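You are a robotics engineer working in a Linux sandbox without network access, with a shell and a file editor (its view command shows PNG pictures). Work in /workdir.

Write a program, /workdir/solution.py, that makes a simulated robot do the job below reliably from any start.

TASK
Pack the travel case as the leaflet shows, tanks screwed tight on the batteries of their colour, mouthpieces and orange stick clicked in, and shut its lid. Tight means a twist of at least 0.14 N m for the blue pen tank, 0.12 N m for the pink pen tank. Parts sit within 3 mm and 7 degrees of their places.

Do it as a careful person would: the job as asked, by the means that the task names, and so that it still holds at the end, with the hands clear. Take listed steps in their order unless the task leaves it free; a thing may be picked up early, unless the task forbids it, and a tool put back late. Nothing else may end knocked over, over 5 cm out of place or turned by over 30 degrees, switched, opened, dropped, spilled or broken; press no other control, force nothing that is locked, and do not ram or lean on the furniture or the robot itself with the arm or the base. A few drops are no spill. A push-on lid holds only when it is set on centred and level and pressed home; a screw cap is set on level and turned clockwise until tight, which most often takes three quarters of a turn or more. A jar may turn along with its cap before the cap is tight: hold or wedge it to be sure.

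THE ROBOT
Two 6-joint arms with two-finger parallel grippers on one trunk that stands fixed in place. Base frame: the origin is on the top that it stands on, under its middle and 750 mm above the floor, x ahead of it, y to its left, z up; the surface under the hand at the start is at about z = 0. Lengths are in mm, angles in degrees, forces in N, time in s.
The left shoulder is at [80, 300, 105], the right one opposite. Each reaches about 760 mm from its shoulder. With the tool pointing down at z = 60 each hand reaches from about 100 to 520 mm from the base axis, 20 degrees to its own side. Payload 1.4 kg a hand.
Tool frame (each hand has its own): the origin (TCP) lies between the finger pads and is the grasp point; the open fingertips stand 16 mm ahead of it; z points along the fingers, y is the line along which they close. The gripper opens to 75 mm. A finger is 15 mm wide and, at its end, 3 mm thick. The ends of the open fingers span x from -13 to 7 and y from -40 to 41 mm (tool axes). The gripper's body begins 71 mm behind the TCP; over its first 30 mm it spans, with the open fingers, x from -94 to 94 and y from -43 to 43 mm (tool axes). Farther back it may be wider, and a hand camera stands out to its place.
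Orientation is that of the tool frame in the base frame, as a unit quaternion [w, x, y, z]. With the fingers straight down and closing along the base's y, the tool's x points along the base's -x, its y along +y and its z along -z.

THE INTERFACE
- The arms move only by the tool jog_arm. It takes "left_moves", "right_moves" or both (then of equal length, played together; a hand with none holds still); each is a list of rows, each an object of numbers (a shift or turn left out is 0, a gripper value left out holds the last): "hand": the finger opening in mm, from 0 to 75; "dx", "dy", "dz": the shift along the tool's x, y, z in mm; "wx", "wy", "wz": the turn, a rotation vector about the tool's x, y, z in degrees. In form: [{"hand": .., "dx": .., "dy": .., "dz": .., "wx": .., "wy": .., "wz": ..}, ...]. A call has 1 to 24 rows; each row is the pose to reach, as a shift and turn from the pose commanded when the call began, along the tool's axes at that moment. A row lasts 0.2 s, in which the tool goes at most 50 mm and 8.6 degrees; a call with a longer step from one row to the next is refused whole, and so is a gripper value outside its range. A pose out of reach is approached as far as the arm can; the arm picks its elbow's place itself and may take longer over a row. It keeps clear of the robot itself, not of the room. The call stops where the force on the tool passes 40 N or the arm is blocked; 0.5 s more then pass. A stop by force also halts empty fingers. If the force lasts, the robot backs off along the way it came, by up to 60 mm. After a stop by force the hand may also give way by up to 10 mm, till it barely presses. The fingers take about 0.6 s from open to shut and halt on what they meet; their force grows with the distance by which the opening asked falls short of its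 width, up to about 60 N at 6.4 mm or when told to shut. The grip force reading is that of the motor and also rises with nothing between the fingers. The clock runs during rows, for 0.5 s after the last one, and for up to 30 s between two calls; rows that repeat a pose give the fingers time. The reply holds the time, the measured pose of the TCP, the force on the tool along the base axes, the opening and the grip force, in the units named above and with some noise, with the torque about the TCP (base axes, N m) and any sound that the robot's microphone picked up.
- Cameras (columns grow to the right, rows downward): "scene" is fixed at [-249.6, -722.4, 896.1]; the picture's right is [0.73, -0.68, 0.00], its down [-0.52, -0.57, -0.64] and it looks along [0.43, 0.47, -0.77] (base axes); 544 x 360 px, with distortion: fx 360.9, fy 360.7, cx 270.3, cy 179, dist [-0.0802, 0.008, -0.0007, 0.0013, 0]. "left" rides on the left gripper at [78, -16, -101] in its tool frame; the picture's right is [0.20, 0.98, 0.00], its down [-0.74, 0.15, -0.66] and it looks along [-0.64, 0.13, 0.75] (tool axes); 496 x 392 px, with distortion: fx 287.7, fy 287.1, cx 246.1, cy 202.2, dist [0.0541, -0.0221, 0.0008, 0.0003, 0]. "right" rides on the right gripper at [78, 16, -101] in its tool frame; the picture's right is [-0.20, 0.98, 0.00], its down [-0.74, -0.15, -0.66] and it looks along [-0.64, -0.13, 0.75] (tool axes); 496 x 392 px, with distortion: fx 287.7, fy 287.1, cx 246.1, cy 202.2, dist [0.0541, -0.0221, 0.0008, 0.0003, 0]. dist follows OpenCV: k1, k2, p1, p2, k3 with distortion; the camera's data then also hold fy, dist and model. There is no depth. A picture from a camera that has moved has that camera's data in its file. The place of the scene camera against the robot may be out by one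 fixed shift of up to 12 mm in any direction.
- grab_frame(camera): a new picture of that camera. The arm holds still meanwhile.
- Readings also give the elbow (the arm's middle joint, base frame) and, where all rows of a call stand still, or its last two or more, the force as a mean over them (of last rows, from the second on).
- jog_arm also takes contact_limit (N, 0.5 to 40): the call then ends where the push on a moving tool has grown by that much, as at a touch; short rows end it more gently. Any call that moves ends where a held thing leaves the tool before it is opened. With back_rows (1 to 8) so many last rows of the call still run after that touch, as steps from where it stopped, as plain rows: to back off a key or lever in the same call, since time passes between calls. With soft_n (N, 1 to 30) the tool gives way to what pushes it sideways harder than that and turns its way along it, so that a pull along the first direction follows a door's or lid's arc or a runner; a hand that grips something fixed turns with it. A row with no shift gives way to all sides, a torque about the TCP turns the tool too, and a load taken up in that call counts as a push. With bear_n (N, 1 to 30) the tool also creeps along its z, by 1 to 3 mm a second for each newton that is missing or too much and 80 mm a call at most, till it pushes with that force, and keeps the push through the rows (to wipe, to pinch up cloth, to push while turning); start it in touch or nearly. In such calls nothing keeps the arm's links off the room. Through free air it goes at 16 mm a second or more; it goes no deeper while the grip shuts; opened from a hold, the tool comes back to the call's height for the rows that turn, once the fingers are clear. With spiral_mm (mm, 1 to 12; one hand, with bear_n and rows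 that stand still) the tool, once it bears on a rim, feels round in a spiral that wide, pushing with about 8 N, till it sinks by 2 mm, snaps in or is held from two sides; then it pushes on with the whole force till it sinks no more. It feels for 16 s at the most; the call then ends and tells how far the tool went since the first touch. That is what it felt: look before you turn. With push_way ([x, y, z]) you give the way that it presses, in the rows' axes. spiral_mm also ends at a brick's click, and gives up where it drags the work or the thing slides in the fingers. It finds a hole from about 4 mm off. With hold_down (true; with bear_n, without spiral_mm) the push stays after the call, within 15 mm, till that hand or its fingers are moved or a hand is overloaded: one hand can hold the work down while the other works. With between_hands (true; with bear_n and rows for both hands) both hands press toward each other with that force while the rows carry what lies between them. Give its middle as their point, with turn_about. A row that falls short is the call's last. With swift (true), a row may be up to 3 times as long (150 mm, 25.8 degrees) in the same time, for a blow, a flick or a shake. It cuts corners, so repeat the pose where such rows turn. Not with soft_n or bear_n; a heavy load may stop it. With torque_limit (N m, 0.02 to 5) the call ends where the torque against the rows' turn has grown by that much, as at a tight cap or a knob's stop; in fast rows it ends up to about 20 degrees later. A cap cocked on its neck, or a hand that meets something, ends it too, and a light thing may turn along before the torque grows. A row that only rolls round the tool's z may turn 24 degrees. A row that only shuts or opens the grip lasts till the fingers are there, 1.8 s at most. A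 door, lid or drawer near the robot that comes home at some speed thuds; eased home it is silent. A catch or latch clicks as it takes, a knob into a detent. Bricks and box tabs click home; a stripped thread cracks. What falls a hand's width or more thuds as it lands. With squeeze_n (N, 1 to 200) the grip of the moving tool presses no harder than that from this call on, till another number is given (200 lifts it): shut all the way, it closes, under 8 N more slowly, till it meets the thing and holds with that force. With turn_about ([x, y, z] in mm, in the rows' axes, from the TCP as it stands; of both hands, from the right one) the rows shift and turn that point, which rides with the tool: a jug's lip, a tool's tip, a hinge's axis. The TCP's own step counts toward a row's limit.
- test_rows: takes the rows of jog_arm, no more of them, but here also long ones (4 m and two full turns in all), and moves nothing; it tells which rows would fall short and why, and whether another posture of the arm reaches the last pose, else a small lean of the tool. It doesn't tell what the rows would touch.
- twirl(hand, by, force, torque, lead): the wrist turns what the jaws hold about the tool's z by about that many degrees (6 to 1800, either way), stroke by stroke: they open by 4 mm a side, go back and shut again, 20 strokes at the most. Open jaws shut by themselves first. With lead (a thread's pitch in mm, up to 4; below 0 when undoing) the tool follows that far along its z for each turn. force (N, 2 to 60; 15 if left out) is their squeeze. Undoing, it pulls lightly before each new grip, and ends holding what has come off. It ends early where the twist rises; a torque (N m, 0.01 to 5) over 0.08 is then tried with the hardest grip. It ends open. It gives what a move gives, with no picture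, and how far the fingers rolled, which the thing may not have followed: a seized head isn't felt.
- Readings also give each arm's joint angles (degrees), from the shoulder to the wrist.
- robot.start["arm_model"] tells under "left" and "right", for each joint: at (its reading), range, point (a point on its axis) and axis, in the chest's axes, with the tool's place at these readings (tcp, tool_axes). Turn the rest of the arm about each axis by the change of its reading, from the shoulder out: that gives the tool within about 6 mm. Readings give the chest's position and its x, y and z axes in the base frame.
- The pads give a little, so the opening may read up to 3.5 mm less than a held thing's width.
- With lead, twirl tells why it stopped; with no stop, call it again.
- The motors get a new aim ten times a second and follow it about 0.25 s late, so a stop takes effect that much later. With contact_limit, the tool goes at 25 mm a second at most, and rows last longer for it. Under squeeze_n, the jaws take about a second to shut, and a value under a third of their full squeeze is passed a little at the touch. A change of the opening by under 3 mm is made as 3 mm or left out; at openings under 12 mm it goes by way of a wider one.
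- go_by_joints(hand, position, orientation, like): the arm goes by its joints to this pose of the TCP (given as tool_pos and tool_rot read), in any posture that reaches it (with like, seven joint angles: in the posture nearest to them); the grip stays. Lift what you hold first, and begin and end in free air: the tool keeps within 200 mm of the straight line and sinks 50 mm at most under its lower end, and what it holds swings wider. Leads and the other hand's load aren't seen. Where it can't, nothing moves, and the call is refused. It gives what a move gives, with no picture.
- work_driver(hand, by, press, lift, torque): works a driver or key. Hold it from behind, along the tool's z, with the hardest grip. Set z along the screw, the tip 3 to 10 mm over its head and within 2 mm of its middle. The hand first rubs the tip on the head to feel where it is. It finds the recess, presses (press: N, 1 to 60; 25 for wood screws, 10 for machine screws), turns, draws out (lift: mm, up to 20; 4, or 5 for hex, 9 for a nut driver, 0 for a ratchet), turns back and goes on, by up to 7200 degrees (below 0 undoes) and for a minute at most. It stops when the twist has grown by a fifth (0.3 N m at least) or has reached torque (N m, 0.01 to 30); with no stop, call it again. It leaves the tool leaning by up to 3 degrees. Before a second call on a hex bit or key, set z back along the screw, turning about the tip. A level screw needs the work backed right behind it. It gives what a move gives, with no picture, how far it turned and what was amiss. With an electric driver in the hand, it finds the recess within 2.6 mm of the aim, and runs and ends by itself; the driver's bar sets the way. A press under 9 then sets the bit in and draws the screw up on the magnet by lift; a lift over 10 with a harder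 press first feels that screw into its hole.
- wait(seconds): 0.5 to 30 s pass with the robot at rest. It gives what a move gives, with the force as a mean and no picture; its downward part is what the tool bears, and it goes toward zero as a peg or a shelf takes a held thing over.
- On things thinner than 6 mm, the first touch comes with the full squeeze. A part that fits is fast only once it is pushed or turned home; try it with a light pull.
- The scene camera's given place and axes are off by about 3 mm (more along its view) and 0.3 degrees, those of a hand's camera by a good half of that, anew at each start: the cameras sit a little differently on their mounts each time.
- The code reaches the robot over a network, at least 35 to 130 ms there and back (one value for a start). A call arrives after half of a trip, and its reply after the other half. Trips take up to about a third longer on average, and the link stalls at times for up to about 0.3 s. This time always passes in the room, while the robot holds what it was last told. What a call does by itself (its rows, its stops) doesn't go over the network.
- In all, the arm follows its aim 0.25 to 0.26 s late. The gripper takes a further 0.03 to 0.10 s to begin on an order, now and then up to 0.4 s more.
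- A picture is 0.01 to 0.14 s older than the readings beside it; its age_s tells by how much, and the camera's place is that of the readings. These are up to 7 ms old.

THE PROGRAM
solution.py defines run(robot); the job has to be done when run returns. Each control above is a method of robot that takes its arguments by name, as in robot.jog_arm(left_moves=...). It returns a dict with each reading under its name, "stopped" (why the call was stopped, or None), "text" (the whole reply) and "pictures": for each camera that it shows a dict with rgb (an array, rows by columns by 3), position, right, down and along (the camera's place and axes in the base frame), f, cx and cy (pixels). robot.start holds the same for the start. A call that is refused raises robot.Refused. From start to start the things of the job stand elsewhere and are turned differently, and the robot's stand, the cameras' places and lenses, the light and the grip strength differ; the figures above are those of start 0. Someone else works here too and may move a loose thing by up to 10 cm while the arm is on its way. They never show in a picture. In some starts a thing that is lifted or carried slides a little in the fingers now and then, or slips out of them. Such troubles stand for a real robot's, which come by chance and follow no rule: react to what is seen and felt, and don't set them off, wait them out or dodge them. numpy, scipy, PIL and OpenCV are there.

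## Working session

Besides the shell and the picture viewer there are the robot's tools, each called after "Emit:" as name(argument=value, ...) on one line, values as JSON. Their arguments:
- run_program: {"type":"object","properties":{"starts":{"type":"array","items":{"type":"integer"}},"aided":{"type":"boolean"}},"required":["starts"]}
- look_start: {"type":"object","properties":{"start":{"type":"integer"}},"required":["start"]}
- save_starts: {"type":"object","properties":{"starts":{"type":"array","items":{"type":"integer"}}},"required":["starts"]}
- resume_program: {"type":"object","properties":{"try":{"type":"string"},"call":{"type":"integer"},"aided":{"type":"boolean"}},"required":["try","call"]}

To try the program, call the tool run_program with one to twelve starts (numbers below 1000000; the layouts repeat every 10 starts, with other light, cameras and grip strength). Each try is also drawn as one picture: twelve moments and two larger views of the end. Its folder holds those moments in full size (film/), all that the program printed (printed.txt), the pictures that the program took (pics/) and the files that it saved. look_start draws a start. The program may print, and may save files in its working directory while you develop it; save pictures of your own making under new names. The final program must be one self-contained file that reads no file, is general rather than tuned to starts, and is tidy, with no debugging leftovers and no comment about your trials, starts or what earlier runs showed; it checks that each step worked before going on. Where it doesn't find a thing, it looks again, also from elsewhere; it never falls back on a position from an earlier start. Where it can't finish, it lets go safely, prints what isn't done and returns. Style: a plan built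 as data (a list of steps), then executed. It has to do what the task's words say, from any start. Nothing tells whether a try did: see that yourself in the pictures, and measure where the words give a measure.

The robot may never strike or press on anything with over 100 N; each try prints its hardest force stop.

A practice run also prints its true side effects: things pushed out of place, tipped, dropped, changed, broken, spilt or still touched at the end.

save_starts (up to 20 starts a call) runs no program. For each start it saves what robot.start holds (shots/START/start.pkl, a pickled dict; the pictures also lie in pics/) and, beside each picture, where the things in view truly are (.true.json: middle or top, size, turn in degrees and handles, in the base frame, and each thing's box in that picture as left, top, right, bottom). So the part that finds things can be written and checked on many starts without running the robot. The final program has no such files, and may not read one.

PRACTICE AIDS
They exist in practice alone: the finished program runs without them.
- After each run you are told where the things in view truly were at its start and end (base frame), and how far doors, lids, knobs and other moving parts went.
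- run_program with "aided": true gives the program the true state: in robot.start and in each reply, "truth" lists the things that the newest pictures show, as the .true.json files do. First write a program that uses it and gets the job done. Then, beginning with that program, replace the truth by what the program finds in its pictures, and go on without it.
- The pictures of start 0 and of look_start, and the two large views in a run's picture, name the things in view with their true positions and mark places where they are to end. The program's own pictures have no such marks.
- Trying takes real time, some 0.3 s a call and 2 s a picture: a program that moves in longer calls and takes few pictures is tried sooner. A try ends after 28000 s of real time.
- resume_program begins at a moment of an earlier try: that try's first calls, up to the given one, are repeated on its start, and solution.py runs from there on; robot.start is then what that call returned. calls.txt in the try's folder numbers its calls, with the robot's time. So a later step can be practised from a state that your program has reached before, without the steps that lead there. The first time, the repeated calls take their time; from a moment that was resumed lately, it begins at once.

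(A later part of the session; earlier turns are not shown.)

```bash
cd /workdir; cat src/e_search.py src/f_belief.py; sed -n '/^def sweep/,$p' src/b_vis.py
```

```text
# ---------------------------------------------------------------- finding a body anywhere in a picture

GRID = 3.0


def likeness(pic):
    """For each colour's name, a picture of how like it each pixel is, from 0 to 1; the table's tint counts as none."""
    logs = np.log(pic.smooth + 10)
    small = cv2.resize(logs, None, fx=1 / 8, fy=1 / 8, interpolation=cv2.INTER_AREA)
    light = small.mean(2)
    bright, cast = (small - light[..., None])[light > np.median(light)], np.zeros(3)
    for spread in (0.12, 0.06, 0.04, 0.04):
        cast = np.average(bright, 0, np.exp(-0.5 * np.sum(np.square(bright - cast), 1) / spread ** 2) + 1e-12)
    white = cv2.GaussianBlur(cv2.dilate(light, np.ones((13, 13), np.uint8)), (0, 0), 4)
    dark = cv2.resize(white, (pic.width, pic.height)) - logs.mean(2)
    tint = logs - cast - logs.mean(2, keepdims=True)
    strength = np.linalg.norm(tint, axis=2)
    maps = {"black": (dark - 0.6) / 0.4 - 4 * np.maximum(strength - 0.15, 0), "white": (0.6 - dark) / 0.3,
            "foam": np.minimum((tint[..., 2] - tint[..., 0]) / 0.06, np.minimum((0.25 - strength) / 0.1, (1.1 - dark) / 0.3))}
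    for name, hue in HUE.items():
        along = tint @ unit(hue)
        maps[name] = (along - 1.3 * np.sqrt(np.maximum(strength ** 2 - along ** 2, 0)) - 0.04) / 0.14
    return {name: np.clip(m, 0, 1).astype(np.float32) for name, m in maps.items()}


def search(pic, camera, hidden, spots, middle, half, count=3):
    """The places (score, x, y, yaw) near middle at which a body's coloured spots suit the picture best."""
    pad = int(max(np.linalg.norm(p[:2]) for p, _ in spots) / GRID) + 2
    xs, ys = (middle[k] + GRID * np.arange(-int(half[k] / GRID) - pad, int(half[k] / GRID) + pad) for k in range(2))
    ground = np.stack(np.meshgrid(xs, ys, [0.0], indexing="ij"), -1)[:, :, 0]
    maps, views, layers = likeness(pic), {}, []
    for p, colour in spots:
        z = round(p[2] / 2) * 2
        if (z, colour) not in views:
            pts = apply(inv(camera), ground + z * Z)
            uv = pic.pixels(pts)
            seen = (pic.frames(pts) & (pic.sample(uv, hidden) < 0.5)).astype(np.float32)
            like = pic.sample(uv, maps[colour]) * seen
            if colour in HUE and colour != "lining":
                like = cv2.dilate(like, np.ones((2, 2), np.uint8)) - 1.5 * cv2.blur(like, (17, 17))
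            elif colour == "black":
                like = like - 0.7 * cv2.blur(like, (21, 21))
            views[z, colour] = (np.maximum(like, 0) - 0.3) * seen
        layers.append(views[z, colour])
    n, m = len(xs) - 2 * pad, len(ys) - 2 * pad
    best, heading = np.full((n, m), -np.inf, np.float32), np.zeros((n, m))
    for yaw in range(0, 360, 2):
        score = np.zeros((n, m), np.float32)
        for layer, (i, j, _) in zip(layers, np.rint(apply(spin(Z, yaw), [p for p, _ in spots]) / GRID).astype(int) + pad):
            score += layer[i:i + n, j:j + m]
        heading[score > best] = yaw
        np.maximum(best, score, out=best)
    found = []
    for _ in range(count):
        i, j = np.unravel_index(best.argmax(), best.shape)
        found.append((best[i, j] / len(spots), xs[i + pad], ys[j + pad], heading[i, j]))
        best[max(i - 8, 0):i + 9, max(j - 8, 0):j + 9] = -np.inf
    return found


# ---------------------------------------------------------------- where the hands and the bodies truly are

class Belief:
    """A Kalman filter over each arm's errors and the place (x, y, yaw) of each body on the table."""

    OFFSET, SAG, PLAY, FOOT, CAMERA = (slice(6 * k, 6 * k + 6) for k in range(5))
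    PLAY_SIGMA = vec(0.12, 0.08, 0.08, 0.12, 0.15, 0.25)
    ARM_SIGMA = np.r_[2.5, 2.0, 2.0, 3.5, 2.5, 2.5, 0.01, 0.15, 0.25, 0.7, 1.0, 0.01, PLAY_SIGMA,
                      1.5, 1.5, 1.5, 0.3, 0.3, 0.3, 1.5, 1.5, 2.2, 0.15, 0.15, 0.15]
    FIT_FLOOR = np.diag(np.square([0.08, 0.08, 0.08, 0.06, 0.06, 0.06]))

    def __init__(self, bodies):
        self.slots = {hand: np.arange(30) + 30 * k for k, hand in enumerate(SIDE)}
        self.slots.update({body: np.arange(3) + 60 + 3 * k for k, body in enumerate(bodies)})
        self.x = np.zeros(60 + 3 * len(bodies))
        self.P = np.diag(np.square(np.r_[self.ARM_SIGMA, self.ARM_SIGMA, np.ones(3 * len(bodies))]))

    def of(self, key, x=None):
        return (self.x if x is None else x)[self.slots[key]]

    def slack(self, hand, q, x=None):
        """True joint angles less those that are read."""
        e = self.of(hand, x)
        return e[self.OFFSET] + e[self.SAG] * weight_torques(hand, q) + e[self.PLAY]

    def links(self, hand, q, x=None):
        foot = twist(self.of(hand, x)[self.FOOT])
        return [foot @ T for T in links(hand, q + self.slack(hand, q, x))]

    def tool(self, hand, q, x=None):
        return self.links(hand, q, x)[-1]

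    def mount(self, hand, x=None):
        return MOUNT[hand] @ twist(self.of(hand, x)[self.CAMERA])

    def body(self, body, x=None):
        px, py, yaw = self.of(body, x)
        return shift(px, py) @ spin(Z, yaw)

    def joints(self, hand, T):
        """The joint readings at which the tool truly is at T, or None."""
        true = inverse(hand, inv(twist(self.of(hand)[self.FOOT])) @ T)
        return None if true is None else true - self.slack(hand, true - self.slack(hand, true))

    def put(self, body, place, mm, deg):
        k = self.slots[body]
        self.x[k], self.P[k, :], self.P[:, k] = place, 0, 0
        self.doubt(body, mm, deg)

    def doubt(self, body, mm, deg):
        k = self.slots[body]
        self.P[k, k] += np.square([mm, mm, deg])

    def stir(self, hand, travel):
        """A joint that moves takes up its play anew."""
        k, keep = self.slots[hand][self.PLAY], 0.3 + 0.65 * np.exp(-np.abs(travel) / 2)
        self.x[k] *= keep
        self.P[k, :] *= keep[:, None]
        self.P[:, k] *= keep
        self.P[k, k] += (1 - keep ** 2) * self.PLAY_SIGMA ** 2

    def expect(self, model, keys, floor=FIT_FLOOR, x=None):
        """The pose that model(x) gives, its slopes, and its covariance."""
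        x = self.x if x is None else x
        pose, H = model(x), np.zeros((6, len(x)))
        for k in np.concatenate([self.slots[key] for key in keys]):
            H[:, k] = twist_of(inv(pose) @ model(x + 0.01 * np.eye(len(x))[k])) / 0.01
        return pose, H, H @ self.P @ H.T + floor

    def learn(self, model, keys, fit, floor=FIT_FLOOR):
        """Take in a fit that was made with what expect gave as its prior."""
        x = self.x
        for _ in range(3):
            pose, H, S = self.expect(model, keys, floor, x)
            gain = self.P @ H.T @ np.linalg.inv(S)
            miss = twist_of(inv(pose) @ fit.pose)
            x = self.x + gain @ (miss + H @ (x - self.x))
            if np.abs(miss).max() < 1:
                break
        P = self.P - gain @ (S - np.linalg.inv(np.linalg.inv(S) + fit.info)) @ gain.T
        self.x, self.P = x, (P + P.T) / 2
def sweep(pic, hidden, E, pose, mm, deg, count=3):
    """Poses, up to so far from pose in its own plane, at which the picture best bears the edges out."""
    E = E[::1 + len(E) // 250]
    _, n = edge_normals(pic, moved(pose, E))
    step = max(2.5 * np.median(apply(pose, E[:, :3])[:, 2]) / pic.f[0], mm / 14)
    grid = np.arange(-mm, mm + step / 2, step)
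    moves = np.array([(x, y, yaw) for yaw in np.linspace(-deg, deg, 1 + 2 * round(deg / 2.5)) for x in grid for y in grid])
    poses = spin(Z, moves[:, 2])
    poses[:, :2, 3] = moves[:, :2]
    uv = pic.pixels(apply(pose @ poses, E[:, :3]))
    soft = cv2.GaussianBlur(pic.rgb, (0, 0), 1.2)
    inner, outer = pic.sample(uv - 2 * n, soft), pic.sample(uv + 2 * n, soft)
    size = np.linalg.norm(E[:, 9:12], axis=1)
    slope = np.where(size > 0, np.sum((outer - inner) * E[:, 9:12], 2) / np.maximum(size, 1e-9), np.linalg.norm(outer - inner, axis=2))
    support = np.clip(slope / (np.maximum(inner, outer).max(2) + 15) / 0.15, 0, 1) * (pic.sample(uv, hidden) < 0.5)
    score, found = support.mean(1), []
    for _ in range(count):
        found.append(pose @ poses[score.argmax()])
        score[np.abs(moves[:, :2] - moves[score.argmax(), :2]).max(1) < 2.5 * step] = 0
    return found


def loose(*sigmas):
    return np.diag(1.0 / np.square(np.asarray(sigmas, float)))


EDGE_NOISE = 0.7
```

```bash
cd /workdir && ls && wc -l src/*.py && cat mk.sh && cat exp/e13.py
```

```text
an.py
bias.py
case_ba.py
case_ba2.py
case_f.pkl
case_l.pkl
case_v.pkl
col1.py
ctl1.py
ctl2.py
ctl3.py
dims.py
dims2.py
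dry.sh
ed.py
err1.py
err2.py
ev.py
evscene.py
exp
explore_lib.py
fake.py
fing.py
fing2.py
fr1.py
fr2.py
fr3.py
hold1.py
hold2.py
hold_v.pkl
kin_fit.py
lag.py
ld.py
lidopt.py
lidopt2.py
mk.sh
mkset.py
mont.py
moved.py
near.py
pics
prof.py
res.py
rs.sh
runs
scan.py
sets.py
shots
slides.py
solution.py
src
src_v26
src_v28
st.pkl
start0
stats.py
t.py
tq.py
tr.sh
trace.txt
truth.pkl
truth.py
ts1.py
tune.py
tw.py
v
verify.py
xl.py
   160 src/a_kin.py
   174 src/b_vis.py
   170 src/c_shapes.py
   148 src/d_things.py
    60 src/e_search.py
    83 src/f_belief.py
   276 src/g_world.py
   183 src/h_arm.py
   148 src/i_find.py
   423 src/j_hands.py
   263 src/k_job.py
    33 src/l_run.py
    52 src/x_bot.py
  2173 total
#!/bin/bash
# mk.sh [exp file]: build xl.py (for analysis) and solution.py (experiment)
cat src/[a-w]_*.py src/x_bot.py > xl.py
[ -n "$1" ] && cat xl.py $1 > solution.py
true

RESUME=None
def experiment(robot):
    init,carry=Packer.__init__,Packer.carry_out; n=[-1]
    def __init__(c,robot):
        init(c,robot); robot.world=c.world
        if RESUME: load_state(c,RESUME[0])
    def carry_out(c,step):
        n[0]+=1
        if RESUME and n[0]<RESUME[1]: return True
        trace('=====',n[0],step.words); save_state(c,n[0]); return carry(c,step)
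    Packer.__init__,Packer.carry_out=__init__,carry_out
    try: plain_run(robot)
    finally: Packer.__init__,Packer.carry_out=init,carry
```

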